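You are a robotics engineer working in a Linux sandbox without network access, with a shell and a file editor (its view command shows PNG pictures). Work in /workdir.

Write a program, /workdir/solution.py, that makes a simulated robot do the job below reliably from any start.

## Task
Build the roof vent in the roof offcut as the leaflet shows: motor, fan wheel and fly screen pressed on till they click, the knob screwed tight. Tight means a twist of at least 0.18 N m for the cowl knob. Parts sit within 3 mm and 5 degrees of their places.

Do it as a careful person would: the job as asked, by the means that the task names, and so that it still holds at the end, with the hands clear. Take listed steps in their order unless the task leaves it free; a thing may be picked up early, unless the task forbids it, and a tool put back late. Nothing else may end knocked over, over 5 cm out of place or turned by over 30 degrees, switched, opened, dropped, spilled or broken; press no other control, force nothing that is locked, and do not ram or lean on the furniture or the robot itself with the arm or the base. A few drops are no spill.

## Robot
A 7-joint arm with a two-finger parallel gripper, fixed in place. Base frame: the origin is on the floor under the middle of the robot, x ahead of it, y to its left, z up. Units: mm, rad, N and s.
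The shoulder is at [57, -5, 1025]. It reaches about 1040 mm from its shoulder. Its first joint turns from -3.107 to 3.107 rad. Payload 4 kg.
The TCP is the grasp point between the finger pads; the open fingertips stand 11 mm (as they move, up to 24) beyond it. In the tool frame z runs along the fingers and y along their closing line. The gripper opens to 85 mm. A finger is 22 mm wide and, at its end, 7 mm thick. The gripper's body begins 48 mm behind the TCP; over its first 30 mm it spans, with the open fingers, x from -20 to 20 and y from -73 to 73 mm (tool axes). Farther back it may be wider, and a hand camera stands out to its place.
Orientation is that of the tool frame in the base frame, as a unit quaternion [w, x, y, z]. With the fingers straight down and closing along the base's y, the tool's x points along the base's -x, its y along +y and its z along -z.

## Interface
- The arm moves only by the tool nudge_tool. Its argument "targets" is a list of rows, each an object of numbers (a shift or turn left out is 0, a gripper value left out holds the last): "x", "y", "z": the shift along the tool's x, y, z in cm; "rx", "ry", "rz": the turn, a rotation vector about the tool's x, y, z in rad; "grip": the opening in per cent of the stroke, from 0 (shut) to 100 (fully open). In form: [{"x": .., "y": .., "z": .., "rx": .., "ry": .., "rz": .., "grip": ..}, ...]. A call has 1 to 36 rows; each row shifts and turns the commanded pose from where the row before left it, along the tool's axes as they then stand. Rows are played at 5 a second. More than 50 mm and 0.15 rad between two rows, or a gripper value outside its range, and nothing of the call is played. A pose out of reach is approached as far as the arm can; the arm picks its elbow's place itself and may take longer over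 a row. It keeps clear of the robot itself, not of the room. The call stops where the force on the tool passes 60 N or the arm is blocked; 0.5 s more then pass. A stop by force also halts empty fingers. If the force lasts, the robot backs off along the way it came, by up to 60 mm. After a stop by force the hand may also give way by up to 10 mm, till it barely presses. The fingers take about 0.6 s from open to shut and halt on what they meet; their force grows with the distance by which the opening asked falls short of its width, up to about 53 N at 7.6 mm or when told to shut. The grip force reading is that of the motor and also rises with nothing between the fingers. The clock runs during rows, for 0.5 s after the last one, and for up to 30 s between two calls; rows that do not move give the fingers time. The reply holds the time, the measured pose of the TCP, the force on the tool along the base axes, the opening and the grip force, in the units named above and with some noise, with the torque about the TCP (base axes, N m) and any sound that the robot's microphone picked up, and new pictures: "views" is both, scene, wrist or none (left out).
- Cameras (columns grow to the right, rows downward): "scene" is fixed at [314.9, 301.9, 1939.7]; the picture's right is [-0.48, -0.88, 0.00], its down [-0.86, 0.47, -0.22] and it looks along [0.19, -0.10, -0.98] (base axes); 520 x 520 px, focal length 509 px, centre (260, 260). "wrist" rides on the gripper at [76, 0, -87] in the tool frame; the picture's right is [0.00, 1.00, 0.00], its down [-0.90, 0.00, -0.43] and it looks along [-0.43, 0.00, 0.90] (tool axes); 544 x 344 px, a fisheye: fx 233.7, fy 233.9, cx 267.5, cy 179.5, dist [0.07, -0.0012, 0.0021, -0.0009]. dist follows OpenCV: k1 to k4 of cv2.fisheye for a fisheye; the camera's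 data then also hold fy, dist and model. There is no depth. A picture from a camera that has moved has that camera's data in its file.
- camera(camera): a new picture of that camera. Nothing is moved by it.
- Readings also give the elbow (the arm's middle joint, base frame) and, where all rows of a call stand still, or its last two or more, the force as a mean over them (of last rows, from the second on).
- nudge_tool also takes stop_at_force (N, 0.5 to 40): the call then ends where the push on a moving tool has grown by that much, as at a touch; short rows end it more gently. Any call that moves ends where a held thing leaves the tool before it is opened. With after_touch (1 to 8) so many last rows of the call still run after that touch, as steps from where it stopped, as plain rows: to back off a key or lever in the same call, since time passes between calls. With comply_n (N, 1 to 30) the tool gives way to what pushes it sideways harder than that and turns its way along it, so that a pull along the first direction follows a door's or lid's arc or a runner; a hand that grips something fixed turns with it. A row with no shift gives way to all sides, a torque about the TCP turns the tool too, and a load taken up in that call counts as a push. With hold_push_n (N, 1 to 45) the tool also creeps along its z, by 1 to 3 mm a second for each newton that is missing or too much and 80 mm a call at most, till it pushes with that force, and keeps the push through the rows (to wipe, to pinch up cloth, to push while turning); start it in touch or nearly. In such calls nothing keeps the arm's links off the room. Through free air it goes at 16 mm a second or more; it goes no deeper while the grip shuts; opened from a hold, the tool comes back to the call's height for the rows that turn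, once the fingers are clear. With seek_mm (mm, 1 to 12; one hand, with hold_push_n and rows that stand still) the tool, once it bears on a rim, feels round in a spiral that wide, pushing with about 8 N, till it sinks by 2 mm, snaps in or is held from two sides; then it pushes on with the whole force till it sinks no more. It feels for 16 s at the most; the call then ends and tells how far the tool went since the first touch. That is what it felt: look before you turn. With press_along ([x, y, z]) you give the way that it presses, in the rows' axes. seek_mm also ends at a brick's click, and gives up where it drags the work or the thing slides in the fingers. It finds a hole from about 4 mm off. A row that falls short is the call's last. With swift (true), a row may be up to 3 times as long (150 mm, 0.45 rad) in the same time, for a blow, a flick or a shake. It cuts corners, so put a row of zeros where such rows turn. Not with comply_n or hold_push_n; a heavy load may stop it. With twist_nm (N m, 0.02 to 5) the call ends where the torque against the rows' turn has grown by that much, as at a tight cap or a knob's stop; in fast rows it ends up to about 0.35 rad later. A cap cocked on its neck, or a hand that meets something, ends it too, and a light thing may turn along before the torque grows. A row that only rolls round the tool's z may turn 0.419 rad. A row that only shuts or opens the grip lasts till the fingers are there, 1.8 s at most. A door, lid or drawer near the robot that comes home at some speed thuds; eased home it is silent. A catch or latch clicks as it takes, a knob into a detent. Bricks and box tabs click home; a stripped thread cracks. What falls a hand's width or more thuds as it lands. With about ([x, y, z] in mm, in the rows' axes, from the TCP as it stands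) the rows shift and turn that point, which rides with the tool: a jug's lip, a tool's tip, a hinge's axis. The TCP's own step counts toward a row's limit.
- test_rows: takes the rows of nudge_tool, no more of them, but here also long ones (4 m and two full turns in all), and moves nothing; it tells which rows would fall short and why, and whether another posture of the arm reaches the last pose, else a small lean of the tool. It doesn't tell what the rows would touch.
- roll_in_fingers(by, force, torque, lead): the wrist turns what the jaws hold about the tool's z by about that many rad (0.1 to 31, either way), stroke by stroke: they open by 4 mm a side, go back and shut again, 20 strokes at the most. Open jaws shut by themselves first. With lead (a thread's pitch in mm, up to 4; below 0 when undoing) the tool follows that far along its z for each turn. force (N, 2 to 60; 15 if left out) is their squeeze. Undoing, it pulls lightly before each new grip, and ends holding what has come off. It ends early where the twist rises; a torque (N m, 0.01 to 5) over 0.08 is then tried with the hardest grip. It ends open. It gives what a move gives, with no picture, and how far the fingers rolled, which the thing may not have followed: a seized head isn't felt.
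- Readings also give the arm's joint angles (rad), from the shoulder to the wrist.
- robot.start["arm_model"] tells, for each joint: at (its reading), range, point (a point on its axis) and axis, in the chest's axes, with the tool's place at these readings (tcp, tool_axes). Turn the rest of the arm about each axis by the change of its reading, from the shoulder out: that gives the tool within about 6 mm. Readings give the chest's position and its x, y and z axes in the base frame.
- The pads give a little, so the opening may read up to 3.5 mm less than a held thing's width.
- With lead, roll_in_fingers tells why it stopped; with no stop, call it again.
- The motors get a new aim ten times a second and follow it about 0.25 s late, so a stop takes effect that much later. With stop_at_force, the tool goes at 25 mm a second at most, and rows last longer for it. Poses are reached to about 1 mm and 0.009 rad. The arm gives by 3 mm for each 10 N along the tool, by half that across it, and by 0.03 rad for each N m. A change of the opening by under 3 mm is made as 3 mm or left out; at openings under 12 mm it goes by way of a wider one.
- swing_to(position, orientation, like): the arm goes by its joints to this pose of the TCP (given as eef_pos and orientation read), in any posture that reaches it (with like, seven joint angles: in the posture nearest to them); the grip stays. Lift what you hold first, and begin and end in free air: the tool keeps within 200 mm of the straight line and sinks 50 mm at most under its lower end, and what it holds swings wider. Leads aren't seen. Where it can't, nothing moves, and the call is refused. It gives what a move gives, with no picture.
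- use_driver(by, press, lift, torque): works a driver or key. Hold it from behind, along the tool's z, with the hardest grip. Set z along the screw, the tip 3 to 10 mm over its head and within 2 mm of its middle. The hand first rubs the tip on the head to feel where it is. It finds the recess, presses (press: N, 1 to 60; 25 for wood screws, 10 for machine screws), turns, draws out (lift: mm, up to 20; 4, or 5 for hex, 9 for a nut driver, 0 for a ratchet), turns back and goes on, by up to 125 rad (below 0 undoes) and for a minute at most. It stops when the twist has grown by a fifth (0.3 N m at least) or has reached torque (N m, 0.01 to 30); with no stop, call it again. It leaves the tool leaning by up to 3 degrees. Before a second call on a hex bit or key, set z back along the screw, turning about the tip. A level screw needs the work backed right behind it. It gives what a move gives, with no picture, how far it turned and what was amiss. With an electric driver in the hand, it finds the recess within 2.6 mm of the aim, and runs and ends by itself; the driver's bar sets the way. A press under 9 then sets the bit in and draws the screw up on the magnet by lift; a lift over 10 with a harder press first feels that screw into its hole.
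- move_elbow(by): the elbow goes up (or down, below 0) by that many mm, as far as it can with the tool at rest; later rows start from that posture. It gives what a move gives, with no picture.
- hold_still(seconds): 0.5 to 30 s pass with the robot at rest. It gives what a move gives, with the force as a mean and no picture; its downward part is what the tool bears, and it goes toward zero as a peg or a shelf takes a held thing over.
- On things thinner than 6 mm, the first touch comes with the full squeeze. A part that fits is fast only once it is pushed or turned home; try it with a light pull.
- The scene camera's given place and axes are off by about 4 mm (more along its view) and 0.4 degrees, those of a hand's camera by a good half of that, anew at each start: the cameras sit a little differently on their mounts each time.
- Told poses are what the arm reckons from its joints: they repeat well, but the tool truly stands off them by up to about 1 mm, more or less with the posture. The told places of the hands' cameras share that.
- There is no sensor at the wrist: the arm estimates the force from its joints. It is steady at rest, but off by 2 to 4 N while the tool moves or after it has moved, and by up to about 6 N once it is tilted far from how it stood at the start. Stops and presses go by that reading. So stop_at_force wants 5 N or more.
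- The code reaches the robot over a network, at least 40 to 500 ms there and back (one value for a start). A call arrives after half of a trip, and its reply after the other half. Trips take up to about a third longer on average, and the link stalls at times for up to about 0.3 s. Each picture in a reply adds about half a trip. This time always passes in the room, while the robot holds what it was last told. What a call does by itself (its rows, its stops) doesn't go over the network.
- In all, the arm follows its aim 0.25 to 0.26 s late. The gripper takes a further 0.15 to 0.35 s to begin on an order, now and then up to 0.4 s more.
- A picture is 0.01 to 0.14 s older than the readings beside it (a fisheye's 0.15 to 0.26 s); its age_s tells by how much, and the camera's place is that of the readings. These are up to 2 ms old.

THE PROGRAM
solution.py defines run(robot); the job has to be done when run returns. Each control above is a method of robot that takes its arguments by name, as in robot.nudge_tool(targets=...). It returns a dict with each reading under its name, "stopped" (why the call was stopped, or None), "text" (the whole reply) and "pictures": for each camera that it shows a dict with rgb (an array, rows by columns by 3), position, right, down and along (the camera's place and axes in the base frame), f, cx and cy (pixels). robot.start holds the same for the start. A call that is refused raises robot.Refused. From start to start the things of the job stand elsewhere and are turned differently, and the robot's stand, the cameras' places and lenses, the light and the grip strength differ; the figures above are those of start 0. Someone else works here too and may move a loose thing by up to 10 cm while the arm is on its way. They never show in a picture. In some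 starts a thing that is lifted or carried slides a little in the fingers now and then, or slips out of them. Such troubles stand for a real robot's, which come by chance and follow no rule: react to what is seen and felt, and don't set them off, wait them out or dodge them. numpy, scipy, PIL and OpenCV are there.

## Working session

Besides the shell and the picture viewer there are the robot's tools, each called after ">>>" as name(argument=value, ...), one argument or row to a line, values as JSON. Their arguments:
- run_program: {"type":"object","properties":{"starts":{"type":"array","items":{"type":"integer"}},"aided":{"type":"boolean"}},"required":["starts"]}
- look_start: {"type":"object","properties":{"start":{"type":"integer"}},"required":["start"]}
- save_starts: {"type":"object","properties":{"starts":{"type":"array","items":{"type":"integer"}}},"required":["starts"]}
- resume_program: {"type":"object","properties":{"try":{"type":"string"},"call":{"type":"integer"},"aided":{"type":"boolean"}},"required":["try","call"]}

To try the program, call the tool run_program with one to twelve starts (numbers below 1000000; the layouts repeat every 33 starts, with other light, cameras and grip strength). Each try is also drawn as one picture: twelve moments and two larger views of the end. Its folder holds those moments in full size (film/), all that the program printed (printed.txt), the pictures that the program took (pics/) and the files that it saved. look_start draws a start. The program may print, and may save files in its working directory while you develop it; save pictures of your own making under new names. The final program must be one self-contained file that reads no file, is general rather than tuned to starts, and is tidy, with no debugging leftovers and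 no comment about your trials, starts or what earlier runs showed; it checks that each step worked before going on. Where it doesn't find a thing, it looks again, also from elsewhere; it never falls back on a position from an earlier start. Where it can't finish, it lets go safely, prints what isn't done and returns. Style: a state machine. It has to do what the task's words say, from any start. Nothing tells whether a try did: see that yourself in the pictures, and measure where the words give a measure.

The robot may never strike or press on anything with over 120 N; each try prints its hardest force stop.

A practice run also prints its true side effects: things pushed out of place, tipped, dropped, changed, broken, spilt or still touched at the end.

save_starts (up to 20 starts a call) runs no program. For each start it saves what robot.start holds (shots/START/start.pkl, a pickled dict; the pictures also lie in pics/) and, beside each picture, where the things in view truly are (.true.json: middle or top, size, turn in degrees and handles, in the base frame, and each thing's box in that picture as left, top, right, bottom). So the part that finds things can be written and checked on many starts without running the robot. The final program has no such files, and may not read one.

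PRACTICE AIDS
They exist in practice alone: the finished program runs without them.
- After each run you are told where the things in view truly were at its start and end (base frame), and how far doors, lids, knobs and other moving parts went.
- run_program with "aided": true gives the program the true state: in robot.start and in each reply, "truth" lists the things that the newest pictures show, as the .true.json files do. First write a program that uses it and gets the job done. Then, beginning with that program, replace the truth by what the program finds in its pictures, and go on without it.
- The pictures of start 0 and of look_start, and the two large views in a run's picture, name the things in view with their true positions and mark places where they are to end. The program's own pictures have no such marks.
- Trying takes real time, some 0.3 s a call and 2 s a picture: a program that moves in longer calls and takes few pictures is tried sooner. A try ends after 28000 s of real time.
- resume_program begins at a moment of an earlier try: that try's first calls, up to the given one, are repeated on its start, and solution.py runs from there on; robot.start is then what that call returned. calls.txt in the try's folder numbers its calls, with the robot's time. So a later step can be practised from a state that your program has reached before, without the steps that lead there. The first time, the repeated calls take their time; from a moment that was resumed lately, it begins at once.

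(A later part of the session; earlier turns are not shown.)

View /workdir/start0/pics/000_scene.png

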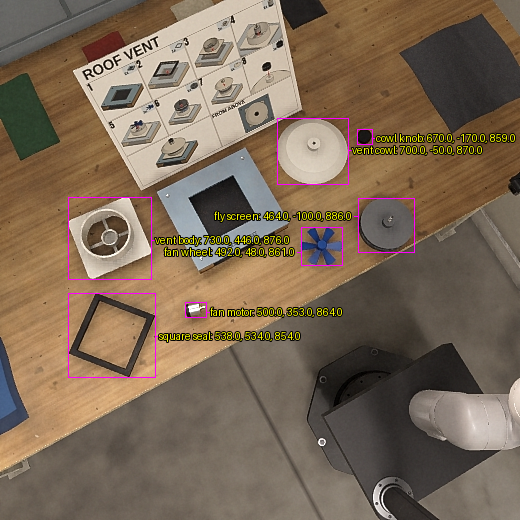

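View /workdir/start0/pics/000_wrist.png

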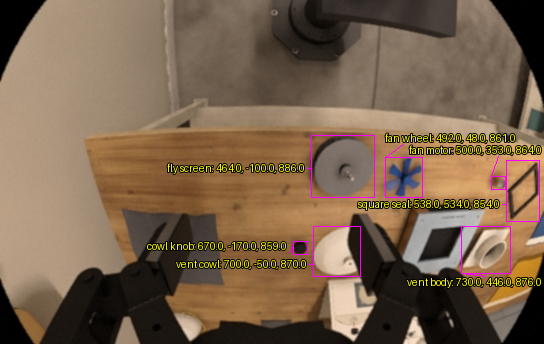

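```bash
cd /workdir; cat dev/mont.py; for i in 4 5 6 7 8; do echo "#### ex$i"; cat dev/ex$i.py; done; ls runs/004_start0 runs/005_start0 runs/007_start0 runs/008_start0
```

```text
import sys,pickle,numpy as np,cv2
def mont(files,out,crop=None,scale=2,cols=3):
    ims=[]
    for f in files:
        if f.endswith('.pkl'):
            im=pickle.load(open(f,'rb'))['pic']['rgb'][:,:,::-1].copy()
        else: im=cv2.imread(f)
        if crop: im=im[crop[1]:crop[3],crop[0]:crop[2]]
        im=cv2.resize(im,None,fx=scale,fy=scale,interpolation=cv2.INTER_CUBIC)
        cv2.putText(im,f.split('/')[-1],(5,15),0,0.5,(0,255,255),1); ims.append(im)
    H=max(i.shape[0] for i in ims);W=max(i.shape[1] for i in ims)
    cols=min(cols,len(ims))
    M=np.zeros((H*((len(ims)+cols-1)//cols),W*cols,3),np.uint8)
    for k,i in enumerate(ims): M[k//cols*H:k//cols*H+i.shape[0],k%cols*W:k%cols*W+i.shape[1]]=i
    cv2.imwrite(out,M)
if __name__=='__main__':
    import argparse
    p=argparse.ArgumentParser();p.add_argument('f',nargs='+');p.add_argument('-c',default=None);p.add_argument('-s',type=float,default=2);p.add_argument('-n',type=int,default=3);p.add_argument('-o',default='/tmp/a.png')
    a=p.parse_args(); mont(a.f,a.o,[int(x) for x in a.c.split(',')] if a.c else None,a.s,a.n)
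#### ex4
def steps(a,tag,n,d=0.1,**kw):
    for i in range(n):
        a.go(a.p-d*10*Z,still=0,**kw); print('   ',tag,i,a.p,a.d['force'],a.d['wrist_torque'],snd(a))
        if a.d['force'][2]>45: break
def run(robot):
    a=Arm(robot); K=Kin(robot.start); T=truth(robot.start); O=np.array([665,200,890.])-[0.5,-0.2,0]
    a.go([a.p[0],a.p[1],1200])
    swing(a,K,[500,200,1100],pose(0.4,0)); a.log('sw')
    c=np.array(T['seal']['centre']); az=azim(c); h=az+wrap(math.radians(T['seal']['yaw'])-az,math.pi/2)
    g=c+62.5*hv(h-math.pi/2); g[2]=850+25.5; R=pose(h,0.1); g-=R[:,2]*24-np.array([0,0,-24.]); g[2]+=1
    a.grip(40); travel(a,g+40*Z,R); a.go(g,R,step=10,still=1); settle(a,g,R)
    a.grip(0); a.go(g+40*Z,R,step=15,still=2)
    dh=wrap(0-h,math.pi/2); R2=Rz(dh)@R; p=O+Rz(dh)@(g-c)+4*Z-[.7,-.2,0]
    travel(a,p+25*Z,R2,z=960); a.go(p+5*Z,R2,step=10); settle(a,p+5*Z,R2)
    a.go(p-5*Z,R2,step=2,stop_at_force=6)
    a.grip(30); a.go(a.p+50*Z,step=15); tr(a,'seal')
    for k in range(3):
        T=tr(a,'body'); c=np.array(T['body']['centre']); h=azim(c); R=pose(h,0.55); g=c+52*hv(h-math.pi/2); g[2]=850+42; g-=R[:,2]*12
        a.grip(30); travel(a,g+45*Z,R); a.go(g,R,step=10,still=1); a.log('at body')
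        a.grip(0); a.log('gripped'); a.go(g+60*Z,R,step=15,still=2); a.log('lifted'); t=tr(a,'body')['body']
        dh=wrap(0-math.radians(t['yaw']),math.pi/2); R2=Rz(dh)@a.R
        p=O+Rz(dh)@(a.p-t['centre']); p[2]=g[2]+40+8-16
        if a.d['finger_gap']<2: continue
        travel(a,p+35*Z,R2,z=980); a.log('there')
        if a.d['finger_gap']<2: continue
        a.go(p+22*Z,R2,step=10); a.shot('b5'); t=tr(a,'body')['body']
        p[:2]=a.p[:2]+np.array([665,200])-t['centre'][:2]; a.go(p+21*Z,R2); settle(a,p+21*Z,R2); tr(a,'body')
        a.go(p-8*Z,R2,step=2,stop_at_force=8); a.log(f'touch {p}'); a.shot('b6');tr(a,'body','seal')
        a.grip(25); a.log('open'); a.go(a.p+60*Z,step=15); T=tr(a,'body','seal','offcut'); a.shot('b7'); break
    # motor
    t=T['motor']; y=math.radians(t['yaw']); G=np.array(t['centre'])-7*hv(y); R=pose(y+math.pi,math.pi/4); g=G-R[:,2]*18.3
    a.grip(50); travel(a,g+40*Z,R); a.shot('m0'); a.go(g,R,step=10,still=1); settle(a,g,R); a.log('at motor'); a.shot('m1')
    a.grip(0); a.log('gripped'); a.shot('m2'); a.go(g+60*Z,R,step=15,still=2); a.shot('m3'); tr(a,'motor')
    G2=np.array([500,450,864.]); R2=pose(azim(G2)+math.pi-0.3,-math.pi/4); g2=G2-R2[:,2]*18.3
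    a.go(g+120*Z,pose(y+math.pi,0)); a.log('up'); a.go(a.p,pose(azim(G2)+math.pi-0.3,0)); a.log('turned'); a.go(g2+50*Z,R2); a.log('over'); tr(a,'motor')
    a.go(g2+6*Z,R2,step=15); a.shot('m4'); a.go(g2-6*Z,R2,step=2,stop_at_force=6); a.log(f'touch {g2}'); tr(a,'motor'); a.grip(50); a.shot('m5'); a.go(a.p+60*Z,step=15); t=tr(a,'motor')['motor']
    h=azim(G2); a.go(a.p+40*Z,pose(h+math.pi-.3,0)); a.go(a.p,pose(h+1.4,0)); R=pose(h,0); g=np.array(t['centre']); g[2]=850+16+23.3
    a.go(g+40*Z,R,still=1); a.shot('m6'); a.go(g,R,step=10); settle(a,g,R); a.shot('m7'); a.grip(0); a.log('gripped'); a.shot('m8'); a.go(g+100*Z,R); a.shot('m9'); tr(a,'motor')
    R=pose(0.3,0); p=O+0; p[2]=882+19+16+23.3
    travel(a,p+25*Z,R,z=1010); a.shot('m10'); a.go(p+5*Z,R,step=10); settle(a,p+5*Z,R); a.shot('m11'); tr(a,'motor','body')
    a.go(p-25*Z,R,step=2,stop_at_force=6); a.log(f'touch {p}'); print(snd(a)); a.shot('m12'); tr(a,'motor','body')
#### ex5
def steps(a,tag,n,d=0.15,lim=46):
    for i in range(n):
        a.nudge([{'z':d}]); print('   ',tag,i,a.p,a.d['force'],a.d['wrist_torque'])
        if a.d['force'][2]>lim or 'click' in a.d['text']: break
def run(robot):
    print(robot.start.keys())
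    a=Arm(robot); O=np.array([665,200,890.])-[0.2,-0.1,0]
    steps(a,'motor',12); T=tr(a,'motor','body'); steps(a,'more',2); T=tr(a,'motor','body'); a.shot('m13')
    a.nudge([{'z':-0.3}]*2); a.log('relax'); a.grip(45); a.go(a.p+60*Z,step=15); tr(a,'motor'); a.shot('m14')
    c=np.array([492,48,872.]); R=pose(0.1,0); g=c+0; g[2]=850+12+23.7
    travel(a,g+40*Z,R); a.shot('w0'); a.go(g,R,step=10); settle(a,g,R,2); a.shot('w1'); a.grip(0); a.log('gripped'); a.shot('w2'); a.go(g+30*Z,R); a.shot('w3'); tr(a,'wheel')
    R=pose(0.3,0); p=O+0; p[2]=930+12+23.7
    travel(a,p+15*Z,R,z=1010); a.shot('w4'); a.go(p+4*Z,R,step=10); settle(a,p+4*Z,R); a.shot('w5'); tr(a,'motor','wheel')
    a.go(p-25*Z,R,step=2,stop_at_force=6); a.log(f'touch {p}'); tr(a,'motor','wheel')
    steps(a,'wheel',12); tr(a,'motor','wheel'); a.shot('w6')
    a.nudge([{'z':-0.3}]*2); a.log('relax'); a.grip(45); a.go(a.p+60*Z,step=15); tr(a,'wheel'); a.shot('w7')
    c=np.array([464,-100,872.]); R=pose(0.1,0); g=c+0; g[2]=850+31+23.7
    travel(a,g+50*Z,R); a.shot('s0'); a.go(g,R,step=10); settle(a,g,R,2); a.shot('s1'); a.grip(0); a.log('gripped'); a.shot('s2'); a.go(g+30*Z,R); a.shot('s3'); tr(a,'screen')
    R=pose(0.3,0); p=O+0; p[2]=934+31+23.7
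    travel(a,p+25*Z,R,z=1030); a.shot('s4'); a.go(p+4*Z,R,step=10); settle(a,p+4*Z,R); a.shot('s5'); tr(a,'screen')
    a.go(p-25*Z,R,step=2,stop_at_force=6); a.log(f'touch {p}'); tr(a,'screen')
    steps(a,'screen',12); tr(a,'screen'); a.shot('s6')
    a.nudge([{'z':-0.3}]*2); a.log('relax'); a.grip(45); a.go(a.p+60*Z,step=15); top=tr(a,'screen')['screen']['foot_top_z'][1]; a.shot('s7')
    c=np.array([700,-50,872.]); R=pose(0.1,0); g=c+0; g[2]=850+29+23.4
    travel(a,g+40*Z,R,z=1050); a.shot('c0'); a.go(g,R,step=10); settle(a,g,R,2); a.shot('c1'); a.grip(0); a.log('gripped'); a.shot('c2'); a.go(g+30*Z,R); a.shot('c3'); tr(a,'cowl')
    R=pose(0.3,0); p=O+0; p[2]=top+10+23.4
    travel(a,p+22*Z,R,z=1060); a.shot('c4'); a.go(p,R,step=10); settle(a,p,R); a.shot('c5'); tr(a,'cowl')
    a.go(p-50*Z,R,step=2,stop_at_force=6); a.log(f'touch {p}'); tr(a,'cowl','screen'); a.shot('c6')
    a.grip(45); a.go(a.p+50*Z,step=15); tr(a,'cowl'); a.shot('c7')
    c=np.array([670,-170,872.]); R=pose(0.1,0); g=c+0; g[2]=850+5+23.2
    a.grip(55); travel(a,g+40*Z,R,z=1050); a.shot('k0'); a.go(g,R,step=10); settle(a,g,R,2); a.shot('k1'); a.grip(0); a.log('gripped'); a.shot('k2'); a.go(g+30*Z,R); a.shot('k3'); tr(a,'knob')
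    R=pose(0.3,0); p=O+0; p[2]=top+5+23.2
    travel(a,p+15*Z,R,z=1050); a.shot('k4'); a.go(p+4*Z,R,step=10); settle(a,p+4*Z,R); a.shot('k5'); tr(a,'knob')
    a.go(p-20*Z,R,step=2,stop_at_force=6); a.log(f'touch {p}'); tr(a,'knob','cowl'); a.shot('k6')
#### ex6
def run(robot):
    a=Arm(robot); a.log('start')
    for i in range(4):
        a.take(robot.roll_in_fingers(by=16,force=20,torque=0.3,lead=1.0)); a.log('roll'); print(a.d['text']); tr(a,'knob','cowl','body')
        if 'twist' in a.d['text']: break
    a.shot('k7')
    a.grip(0); a.log('shut'); a.nudge([{'x':0}]*3); a.log('still')
    for i in range(24):
        a.nudge([{'rz':0.02}]*1+[{'x':0}]*2); print(i,a.p,a.d['joint angles'][6],a.d['force'],a.d['wrist_torque'])
    tr(a,'knob','cowl','body')
#### ex7
def run(robot):
    a=Arm(robot); O=np.array([665,200,890.])-[0.2,-0.1,0]
    for f in (15,25,32,38,45):
        a.nudge([{'x':0}]*10,hold_push_n=f); a.log(f'hold {f}')
        if 'heard' in a.d['text']: break
    T=tr(a,'motor','body')
    a.nudge([{'x':0}]*10,hold_push_n=2); a.log('hold 2')
    a.nudge([{'z':-0.3}]); a.log('up');a.nudge([{'z':-0.3}]); a.log('up'); T=tr(a,'motor','body'); a.nudge([{'z':0.5}]); a.log('dn')
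    a.grip(45); a.log('open'); a.go(a.p+60*Z,step=15); a.log('up'); tr(a,'motor'); a.shot('m14')
    c=np.array([492,48,872.]); R=pose(0.1,0); g=c+0; g[2]=850+12+23.7
    travel(a,g+10*Z,R); a.go(g,R,step=10); a.grip(0); a.log('gripped')
    R=pose(0.3,0); p=O+[3,-1.5,0]; p[2]=930+12+23.7
    travel(a,p+15*Z,R,z=1010); a.go(p+2*Z,R,step=10); tr(a,'motor','wheel')
    a.go(p-25*Z,R,step=2,stop_at_force=6); a.log(f'touch {p}'); tr(a,'motor','wheel')
    a.nudge([{'x':0}]*5,hold_push_n=12,seek_mm=6); a.log('seek'); print(a.d['text']); tr(a,'motor','wheel')
    for f in (15,25,32,38,45):
        a.nudge([{'x':0}]*10,hold_push_n=f); a.log(f'hold {f}')
        if 'heard' in a.d['text']: break
    tr(a,'motor','wheel')
#### ex8
def run(robot):
    a=Arm(robot); O=np.array([665,200,890.])-[0.2,-0.1,0]
    a.grip(38); a.go(a.p+20*Z,step=15); a.grip(13); a.log('narrow'); a.shot('n0'); a.go(a.p-15*Z,step=2,stop_at_force=6); a.log('touch'); a.shot('n1'); p0=a.p.copy()
    rad=hv(azim(a.p)); k=0
    for i in range(20):
        F=np.array(a.d['force']); lat=np.r_[F[:2]+[0.7,0.3],0]*0.3-(a.p-p0)*[1,1,0]*0.5
        e=a.R.T@(-2.5*Z+lat)/10
        a.nudge([dict(x=e[0],y=e[1],z=e[2])]); print(i,lat.round(2),a.p,a.d['force'],a.d['wrist_torque'],a.d['finger_gap'],a.d['orientation'])
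        if 'heard' in a.d['text'] or a.d['force'][2]>50: break
    T=tr(a,'motor','body')
    a.nudge([{'x':0}]*10,hold_push_n=2); a.log('hold 2')
    a.go(a.p+30*Z); tr(a,'motor','body')
runs/004_start0:
body0.pkl
body1.pkl
body2.pkl
body3.pkl
body4.pkl
body5.pkl
calls.txt
film
film.png
leaf0.pkl
leaf1.pkl
leaf2.pkl
leaf3.pkl
leaf4.pkl
leaf5.pkl
pics
printed.txt
screen0.pkl
screen1.pkl
screen2.pkl
solution.py
wheel0.pkl
wheel1.pkl
wheel2.pkl

runs/005_start0:
b0.pkl
b1.pkl
b2.pkl
b3.pkl
b4.pkl
b5.pkl
b6.pkl
b7.pkl
bs0.pkl
bs1.pkl
bs2.pkl
calls.txt
film
film.png
pics
printed.txt
s0.pkl
s1.pkl
s2.pkl
s3.pkl
s4.pkl
s5.pkl
s6.pkl
s7.pkl
solution.py

runs/007_start0:
b5.pkl
b6.pkl
b7.pkl
calls.txt
film
film.png
m0.pkl
m1.pkl
m10.pkl
m11.pkl
m12.pkl
m2.pkl
m3.pkl
m4.pkl
m5.pkl
m6.pkl
m7.pkl
m8.pkl
m9.pkl
pics
printed.txt
solution.py

runs/008_start0:
c0.pkl
c1.pkl
c2.pkl
c3.pkl
c4.pkl
c5.pkl
c6.pkl
c7.pkl
calls.txt
film
film.png
k0.pkl
k1.pkl
k2.pkl
k3.pkl
k4.pkl
k5.pkl
k6.pkl
m13.pkl
m14.pkl
pics
printed.txt
s0.pkl
s1.pkl
s2.pkl
s3.pkl
s4.pkl
s5.pkl
s6.pkl
s7.pkl
solution.py
w0.pkl
w1.pkl
w2.pkl
w3.pkl
w4.pkl
w5.pkl
w6.pkl
w7.pkl
```

```bash
cd /workdir; python3 -c "
import pickle,json
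d=pickle.load(open('shots/0/start.pkl','rb'))
print(d.keys()); print(d['text']); print(d['arm_model'])
for k,p in d['pictures'].items(): print(k,{a:b for a,b in p.items() if a!='rgb'})
print(open('shots/0/pics/000_scene.true.json').read())
"
```

```text
dict_keys(['stopped', 'text', 't', 'eef_pos', 'orientation', 'force', 'wrist_torque', 'finger_gap', 'gripper_force', 'joint angles', 'elbow', 'chest position', 'chest axes', 'pictures', 'arm_model'])
t: 0.0
eef_pos: [373.8, -241.4, 1181.9]
orientation: [-0.001, -0.001, 1.0, 0.001]
force: [0.0, 0.0, 0.0]
wrist_torque: [0.0, 0.0, 0.0]
finger_gap: 85.3
gripper_force: 0.1
joint angles: [-0.49, 0.206, 0.229, 1.194, -0.047, 1.749, -2.433]
elbow: [133.9, -45.9, 1436.1]
chest position: [-0.1, -0.1, 1024.8]
chest axes: [[1.0, 0.0, 0.0], [0.0, 1.0, 0.0], [0.0, 0.0, 1.0]]
{'at': [-0.49009, 0.20525, 0.22934, 1.19415, -0.04712, 1.74917, -2.43334], 'range': [[-3.05433, 3.05433], [-2.19911, 2.19911], [-3.05433, 3.05433], [0.03491, 2.53073], [-3.05433, 3.05433], [-2.04204, 2.04204], [-3.05433, 3.05433]], 'point': [[60.0, 0.0, -128.4], [57.5, -4.7, 0.0], [92.3, -30.6, 206.0], [134.3, -45.9, 411.6], [294.6, -174.3, 447.9], [374.0, -241.9, 466.5], [373.9, -241.6, 299.0]], 'axis': [[0.0, 0.0, 1.0], [0.4708, 0.8823, 0.0], [-0.1799, 0.096, -0.979], [0.6547, 0.7544, -0.0463], [-0.7488, 0.6391, -0.1755], [0.6492, 0.7606, 0.0], [0.0015, -0.0013, 1.0]], 'slides': [False, False, False, False, False, False, False], 'tcp': [373.7, -241.4, 157.0], 'tool_axes': [[-1.0, -0.0017, 0.0015], [-0.0017, 1.0, 0.0013], [-0.0015, 0.0013, -1.0]]}
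scene {'position': array([ 314.9,  301.9, 1939.7]), 'right': array([-0.4811, -0.8767,  0.    ]), 'down': array([-0.8557,  0.4696, -0.2173]), 'along': array([ 0.1905, -0.1045, -0.9761]), 'f': 509.1, 'cx': 260.0, 'cy': 260.0, 'age_s': 0.039}
wrist {'position': array([ 297.8, -241.4, 1269. ]), 'right': array([-4.0e-04,  1.0e+00,  1.2e-03]), 'down': array([ 9.035e-01, -1.000e-04,  4.285e-01]), 'along': array([ 0.4285,  0.0012, -0.9035]), 'f': 233.7, 'cx': 267.5, 'cy': 179.5, 'fy': 233.9, 'dist': array([ 0.07  , -0.0012,  0.0021, -0.0009]), 'model': 'fisheye', 'age_s': 0.159}
{"time_s": 0.0, "things": [{"name": "square seal", "centre": [538.0, 534.0, 854.0], "size": [138.0, 138.0, 8.0], "yaw": -139.0, "tilt": 0, "foot_top_z": [850.0, 858.0], "box": [68, 293, 155, 377]}, {"name": "vent body", "centre": [730.0, 446.0, 876.0], "size": [144.0, 144.0, 52.0], "yaw": -4.0, "tilt": 0, "foot_top_z": [850.0, 902.0], "box": [68, 197, 151, 279]}, {"name": "vent cowl", "centre": [700.0, -50.0, 870.0], "size": [164.0, 164.0, 41.0], "yaw": -90.0, "tilt": 0, "foot_top_z": [850.0, 891.0], "box": [277, 118, 348, 184]}, {"name": "fan motor", "centre": [500.0, 353.0, 864.0], "size": [28.0, 28.0, 42.0], "yaw": -106.0, "tilt": 90, "foot_top_z": [850.0, 878.0], "box": [185, 302, 206, 317]}, {"name": "fan wheel", "centre": [492.0, 48.0, 861.0], "size": [92.0, 86.0, 22.0], "yaw": -179.0, "tilt": 0, "foot_top_z": [850.0, 872.0], "box": [301, 227, 342, 265]}, {"name": "fly screen", "centre": [464.0, -100.0, 886.0], "size": [116.0, 116.0, 72.0], "yaw": 158.0, "tilt": 0, "foot_top_z": [850.0, 922.0], "box": [358, 198, 414, 252]}, {"name": "cowl knob", "centre": [670.0, -170.0, 859.0], "size": [32.0, 32.0, 19.0], "yaw": 87.0, "tilt": 0, "foot_top_z": [850.0, 869.0], "box": [357, 129, 372, 144]}]}
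```

```bash
cd /workdir; python3 dev/mont.py runs/004_start0/leaf{0,1,2,3}.pkl -s 1.8 -n 2 -o /tmp/a.png; python3 dev/mont.py runs/008_start0/{m14,w0,w2,w4,w5,w7,s4,s7,c4,c7,k4,k6}.pkl -c 120,20,420,330 -s 1.6 -n 4 -o /tmp/b.png
```

```text
(no output)
```

View /tmp/a.png

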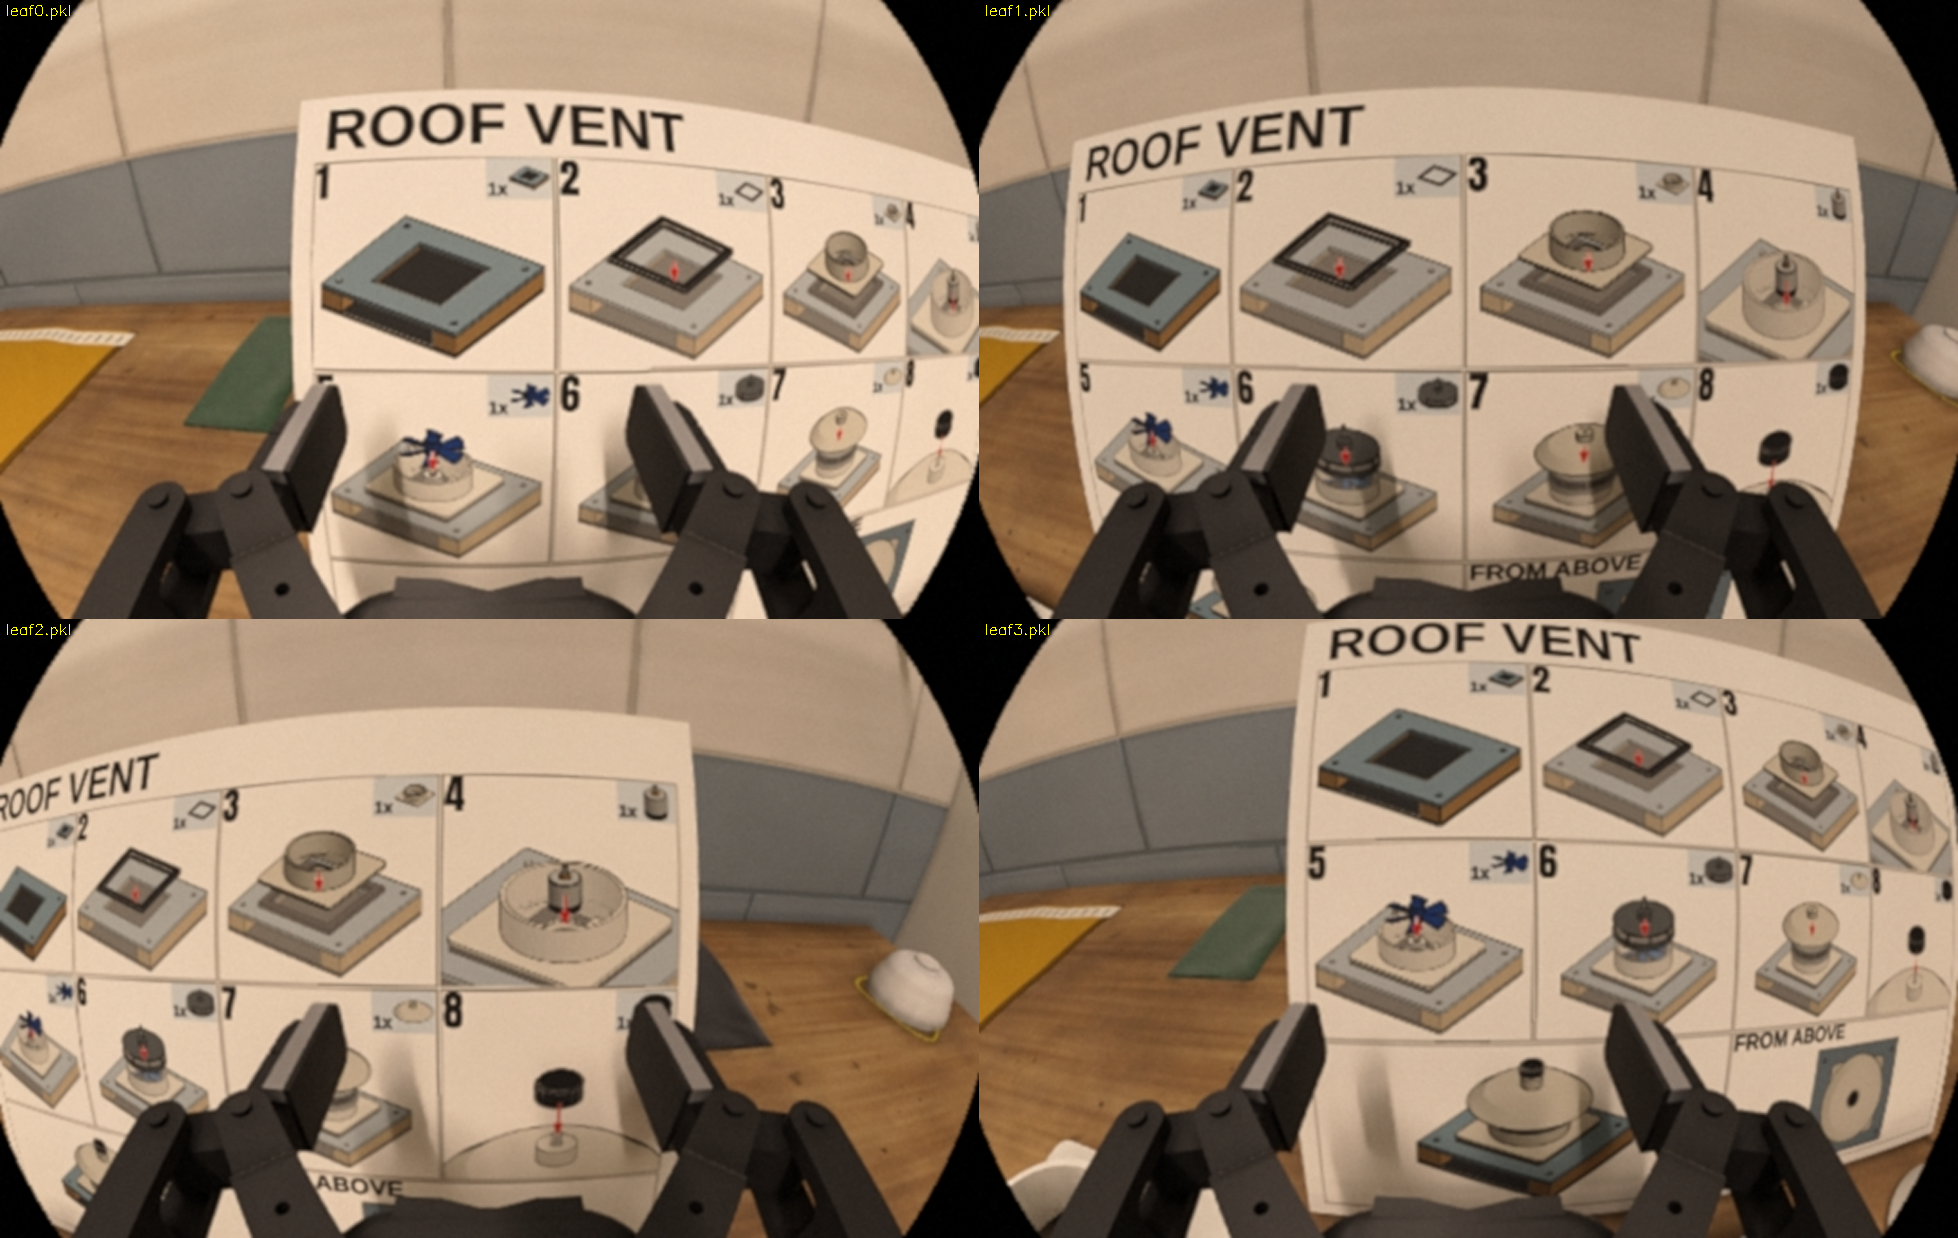

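View /tmp/b.png

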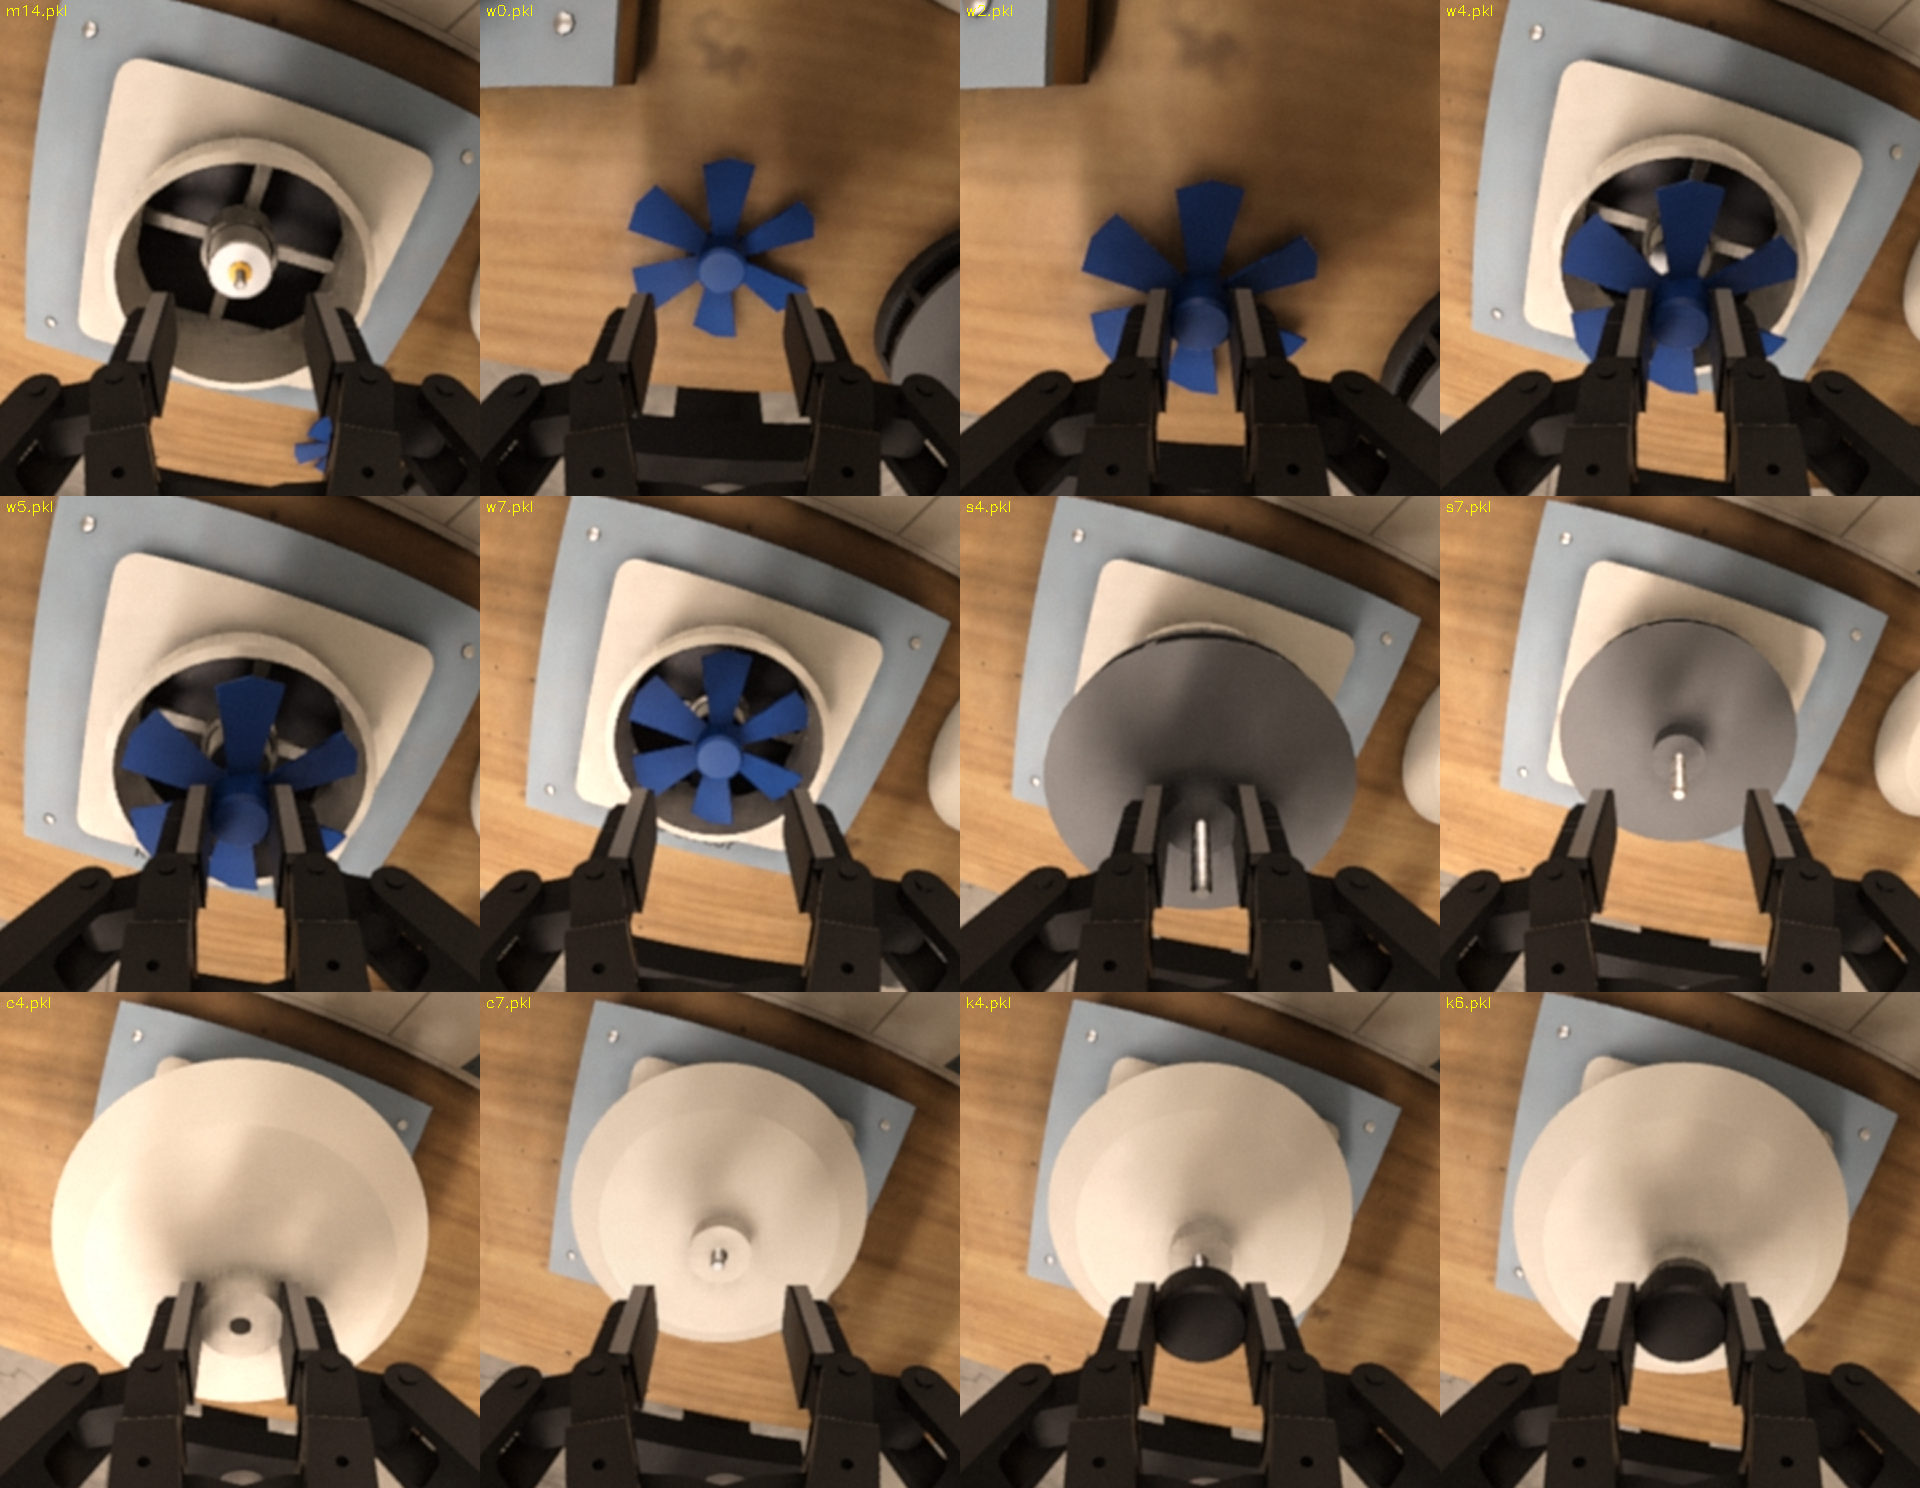

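```bash
cd /workdir; python3 dev/mont.py $(for i in 1 5 9 13 17 21 26 29 32 40 45 50; do echo shots/$i/pics/000_scene.png; done) -s 0.9 -n 4 -o /tmp/a.png; python3 - <<'E'
import json,numpy as np,math
for s in range(33):
    T={}
    for c in('scene','wrist'):
        for t in json.load(open(f'shots/{s}/pics/000_{c}.true.json'))['things']: T[t['name'].split()[-1]]=t
    print(s,' '.join(f"{k}({t['centre'][0]:.0f},{t['centre'][1]:.0f},{t['yaw']:.0f})" for k,t in T.items()))
E
```

```text
0 seal(538,534,-139) body(730,446,-4) cowl(700,-50,-90) motor(500,353,-106) wheel(492,48,-179) screen(464,-100,158) knob(670,-170,87)
1 seal(358,555,105) body(597,614,121) cowl(680,-103,139) motor(369,136,158) wheel(314,296,-46) screen(375,31,178) knob(510,-72,41) offcut(515,250,-90) leaflet(735,266,-89)
2 seal(529,380,152) body(749,499,-122) cowl(642,-102,89) motor(481,43,73) wheel(463,148,8) screen(505,-276,178) knob(502,-43,140) offcut(665,150,-90)
3 seal(548,403,-162) body(853,505,125) cowl(739,-147,-82) motor(690,339,-34) wheel(498,167,112) screen(551,-111,-87) knob(497,-209,129)
4 seal(534,495,-95) body(701,517,-94) cowl(700,0,-90) motor(710,-149,13) wheel(490,342,72) screen(517,46,94) knob(530,-147,70) offcut(665,250,-90)
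5 seal(467,425,88) body(691,577,40) cowl(685,-163,172) motor(616,411,-54) wheel(438,122,-39) screen(474,-17,3) knob(512,-163,4)
6 seal(458,351,179) body(648,393,-102) cowl(771,-261,-91) motor(582,-86,44) wheel(428,114,-156) screen(427,-127,26) knob(519,-311,-164) offcut(615,100,-90)
7 seal(469,400,-168) body(679,513,-58) cowl(633,-107,-94) motor(546,-263,-65) wheel(420,145,-46) screen(462,-58,-95) knob(408,-211,-132)
8 seal(571,460,109) body(811,486,2) cowl(654,-217,-151) motor(508,141,-123) wheel(480,295,22) screen(463,-143,95) knob(455,12,-25) offcut(665,150,-90)
9 seal(539,525,174) body(749,490,67) cowl(671,-64,-87) motor(469,213,-148) wheel(510,369,156) screen(476,-166,52) knob(443,-315,-94) offcut(665,150,-90)
10 seal(503,429,-106) body(706,508,53) cowl(681,-109,-79) motor(487,23,12) wheel(476,130,-170) screen(487,-94,-131) knob(522,-226,157)
11 seal(554,444,-5) body(769,479,-59) cowl(682,-72,-88) motor(584,-226,14) wheel(483,54,174) screen(474,-271,-168) knob(487,-81,-20) offcut(665,150,-90)
12 seal(445,429,-86) body(633,400,-1) cowl(626,-61,-91) motor(467,223,110) wheel(440,87,75) screen(414,-67,92) knob(652,-229,62) offcut(615,150,-90)
13 seal(399,450,-91) body(589,631,32) cowl(574,-2,156) motor(387,135,-14) wheel(382,258,-82) screen(370,16,-85) knob(347,-145,-87) offcut(565,250,-90)
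14 seal(570,393,-178) body(741,354,-86) cowl(742,-165,-79) motor(550,32,-144) wheel(536,217,-95) screen(566,-101,-85) knob(577,-220,-121) offcut(715,100,-90)
15 seal(557,445,-39) body(772,469,-3) cowl(750,-100,-90) motor(504,131,-169) wheel(531,263,164) screen(580,-57,-4) knob(688,-246,61)
16 seal(494,319,63) body(695,441,-110) cowl(638,-259,-9) motor(487,-52,89) wheel(356,51,-63) screen(436,-342,67) knob(404,-166,165)
17 seal(394,529,92) body(584,584,-53) cowl(553,7,-85) motor(400,225,42) wheel(365,331,27) screen(374,36,-89) knob(391,160,41) offcut(565,300,-90)
18 seal(565,423,-1) body(785,478,-18) cowl(741,-188,-176) motor(499,37,-178) wheel(477,179,-4) screen(550,-72,89) knob(510,-179,-117)
19 seal(419,392,56) body(609,374,-177) cowl(591,-193,-90) motor(371,18,53) wheel(376,196,-81) screen(411,-124,-87) knob(417,-279,60) offcut(565,100,-90)
20 seal(450,496,170) body(629,408,-100) cowl(646,-66,93) motor(418,237,45) wheel(430,76,83) screen(432,-122,-84) knob(656,-243,-85)
21 seal(495,494,-120) body(685,394,5) cowl(711,-164,-96) motor(607,-28,99) wheel(482,257,80) screen(500,-60,-4) knob(508,-201,104)
22 seal(505,483,126) body(715,572,-150) cowl(650,-50,-90) motor(455,106,107) wheel(425,248,-146) screen(449,-72,-26) knob(490,-224,61)
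23 seal(491,398,-27) body(695,435,159) cowl(650,-150,-90) motor(430,9,13) wheel(426,152,-48) screen(639,-369,-53) knob(469,-221,-61) offcut(615,100,-90)
24 seal(437,506,-92) body(622,525,109) cowl(657,-156,-93) motor(527,386,-165) wheel(483,-78,9) screen(415,93,35) knob(550,17,94) offcut(615,200,-90)
25 seal(377,589,179) body(546,466,-99) cowl(678,-81,-74) motor(323,158,-6) wheel(317,245,166) screen(388,12,56) knob(514,30,60) offcut(515,250,-90)
26 seal(133,618,127) body(292,733,153) cowl(715,138,149) motor(402,152,130) wheel(246,297,46) screen(523,224,-68) knob(345,216,127) offcut(400,399,-45)
27 seal(517,456,24) body(738,511,121) cowl(742,-219,70) motor(426,-10,-175) wheel(484,256,125) screen(528,-40,-90) knob(469,-185,11)
28 seal(479,424,-94) body(709,490,61) cowl(668,-254,-59) motor(452,274,137) wheel(424,159,31) screen(443,-60,-95) knob(441,-186,-32) offcut(615,150,-90)
29 seal(475,427,-69) body(665,403,92) cowl(671,-268,-66) motor(527,286,126) wheel(434,156,3) screen(459,-161,22) knob(659,-63,30) offcut(615,100,-90)
30 seal(508,438,178) body(705,487,-16) cowl(647,-126,-92) motor(436,6,-8) wheel(442,111,-105) screen(478,-124,0) knob(454,-234,108) offcut(615,150,-90)
31 seal(460,593,-167) body(651,516,-101) cowl(610,-139,-11) motor(450,238,-2) wheel(429,423,151) screen(415,-74,176) knob(428,185,170)
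32 seal(448,571,-131) body(649,536,174) cowl(572,-140,8) motor(449,24,-120) wheel(421,336,-58) screen(611,38,9) knob(420,121,125)
```

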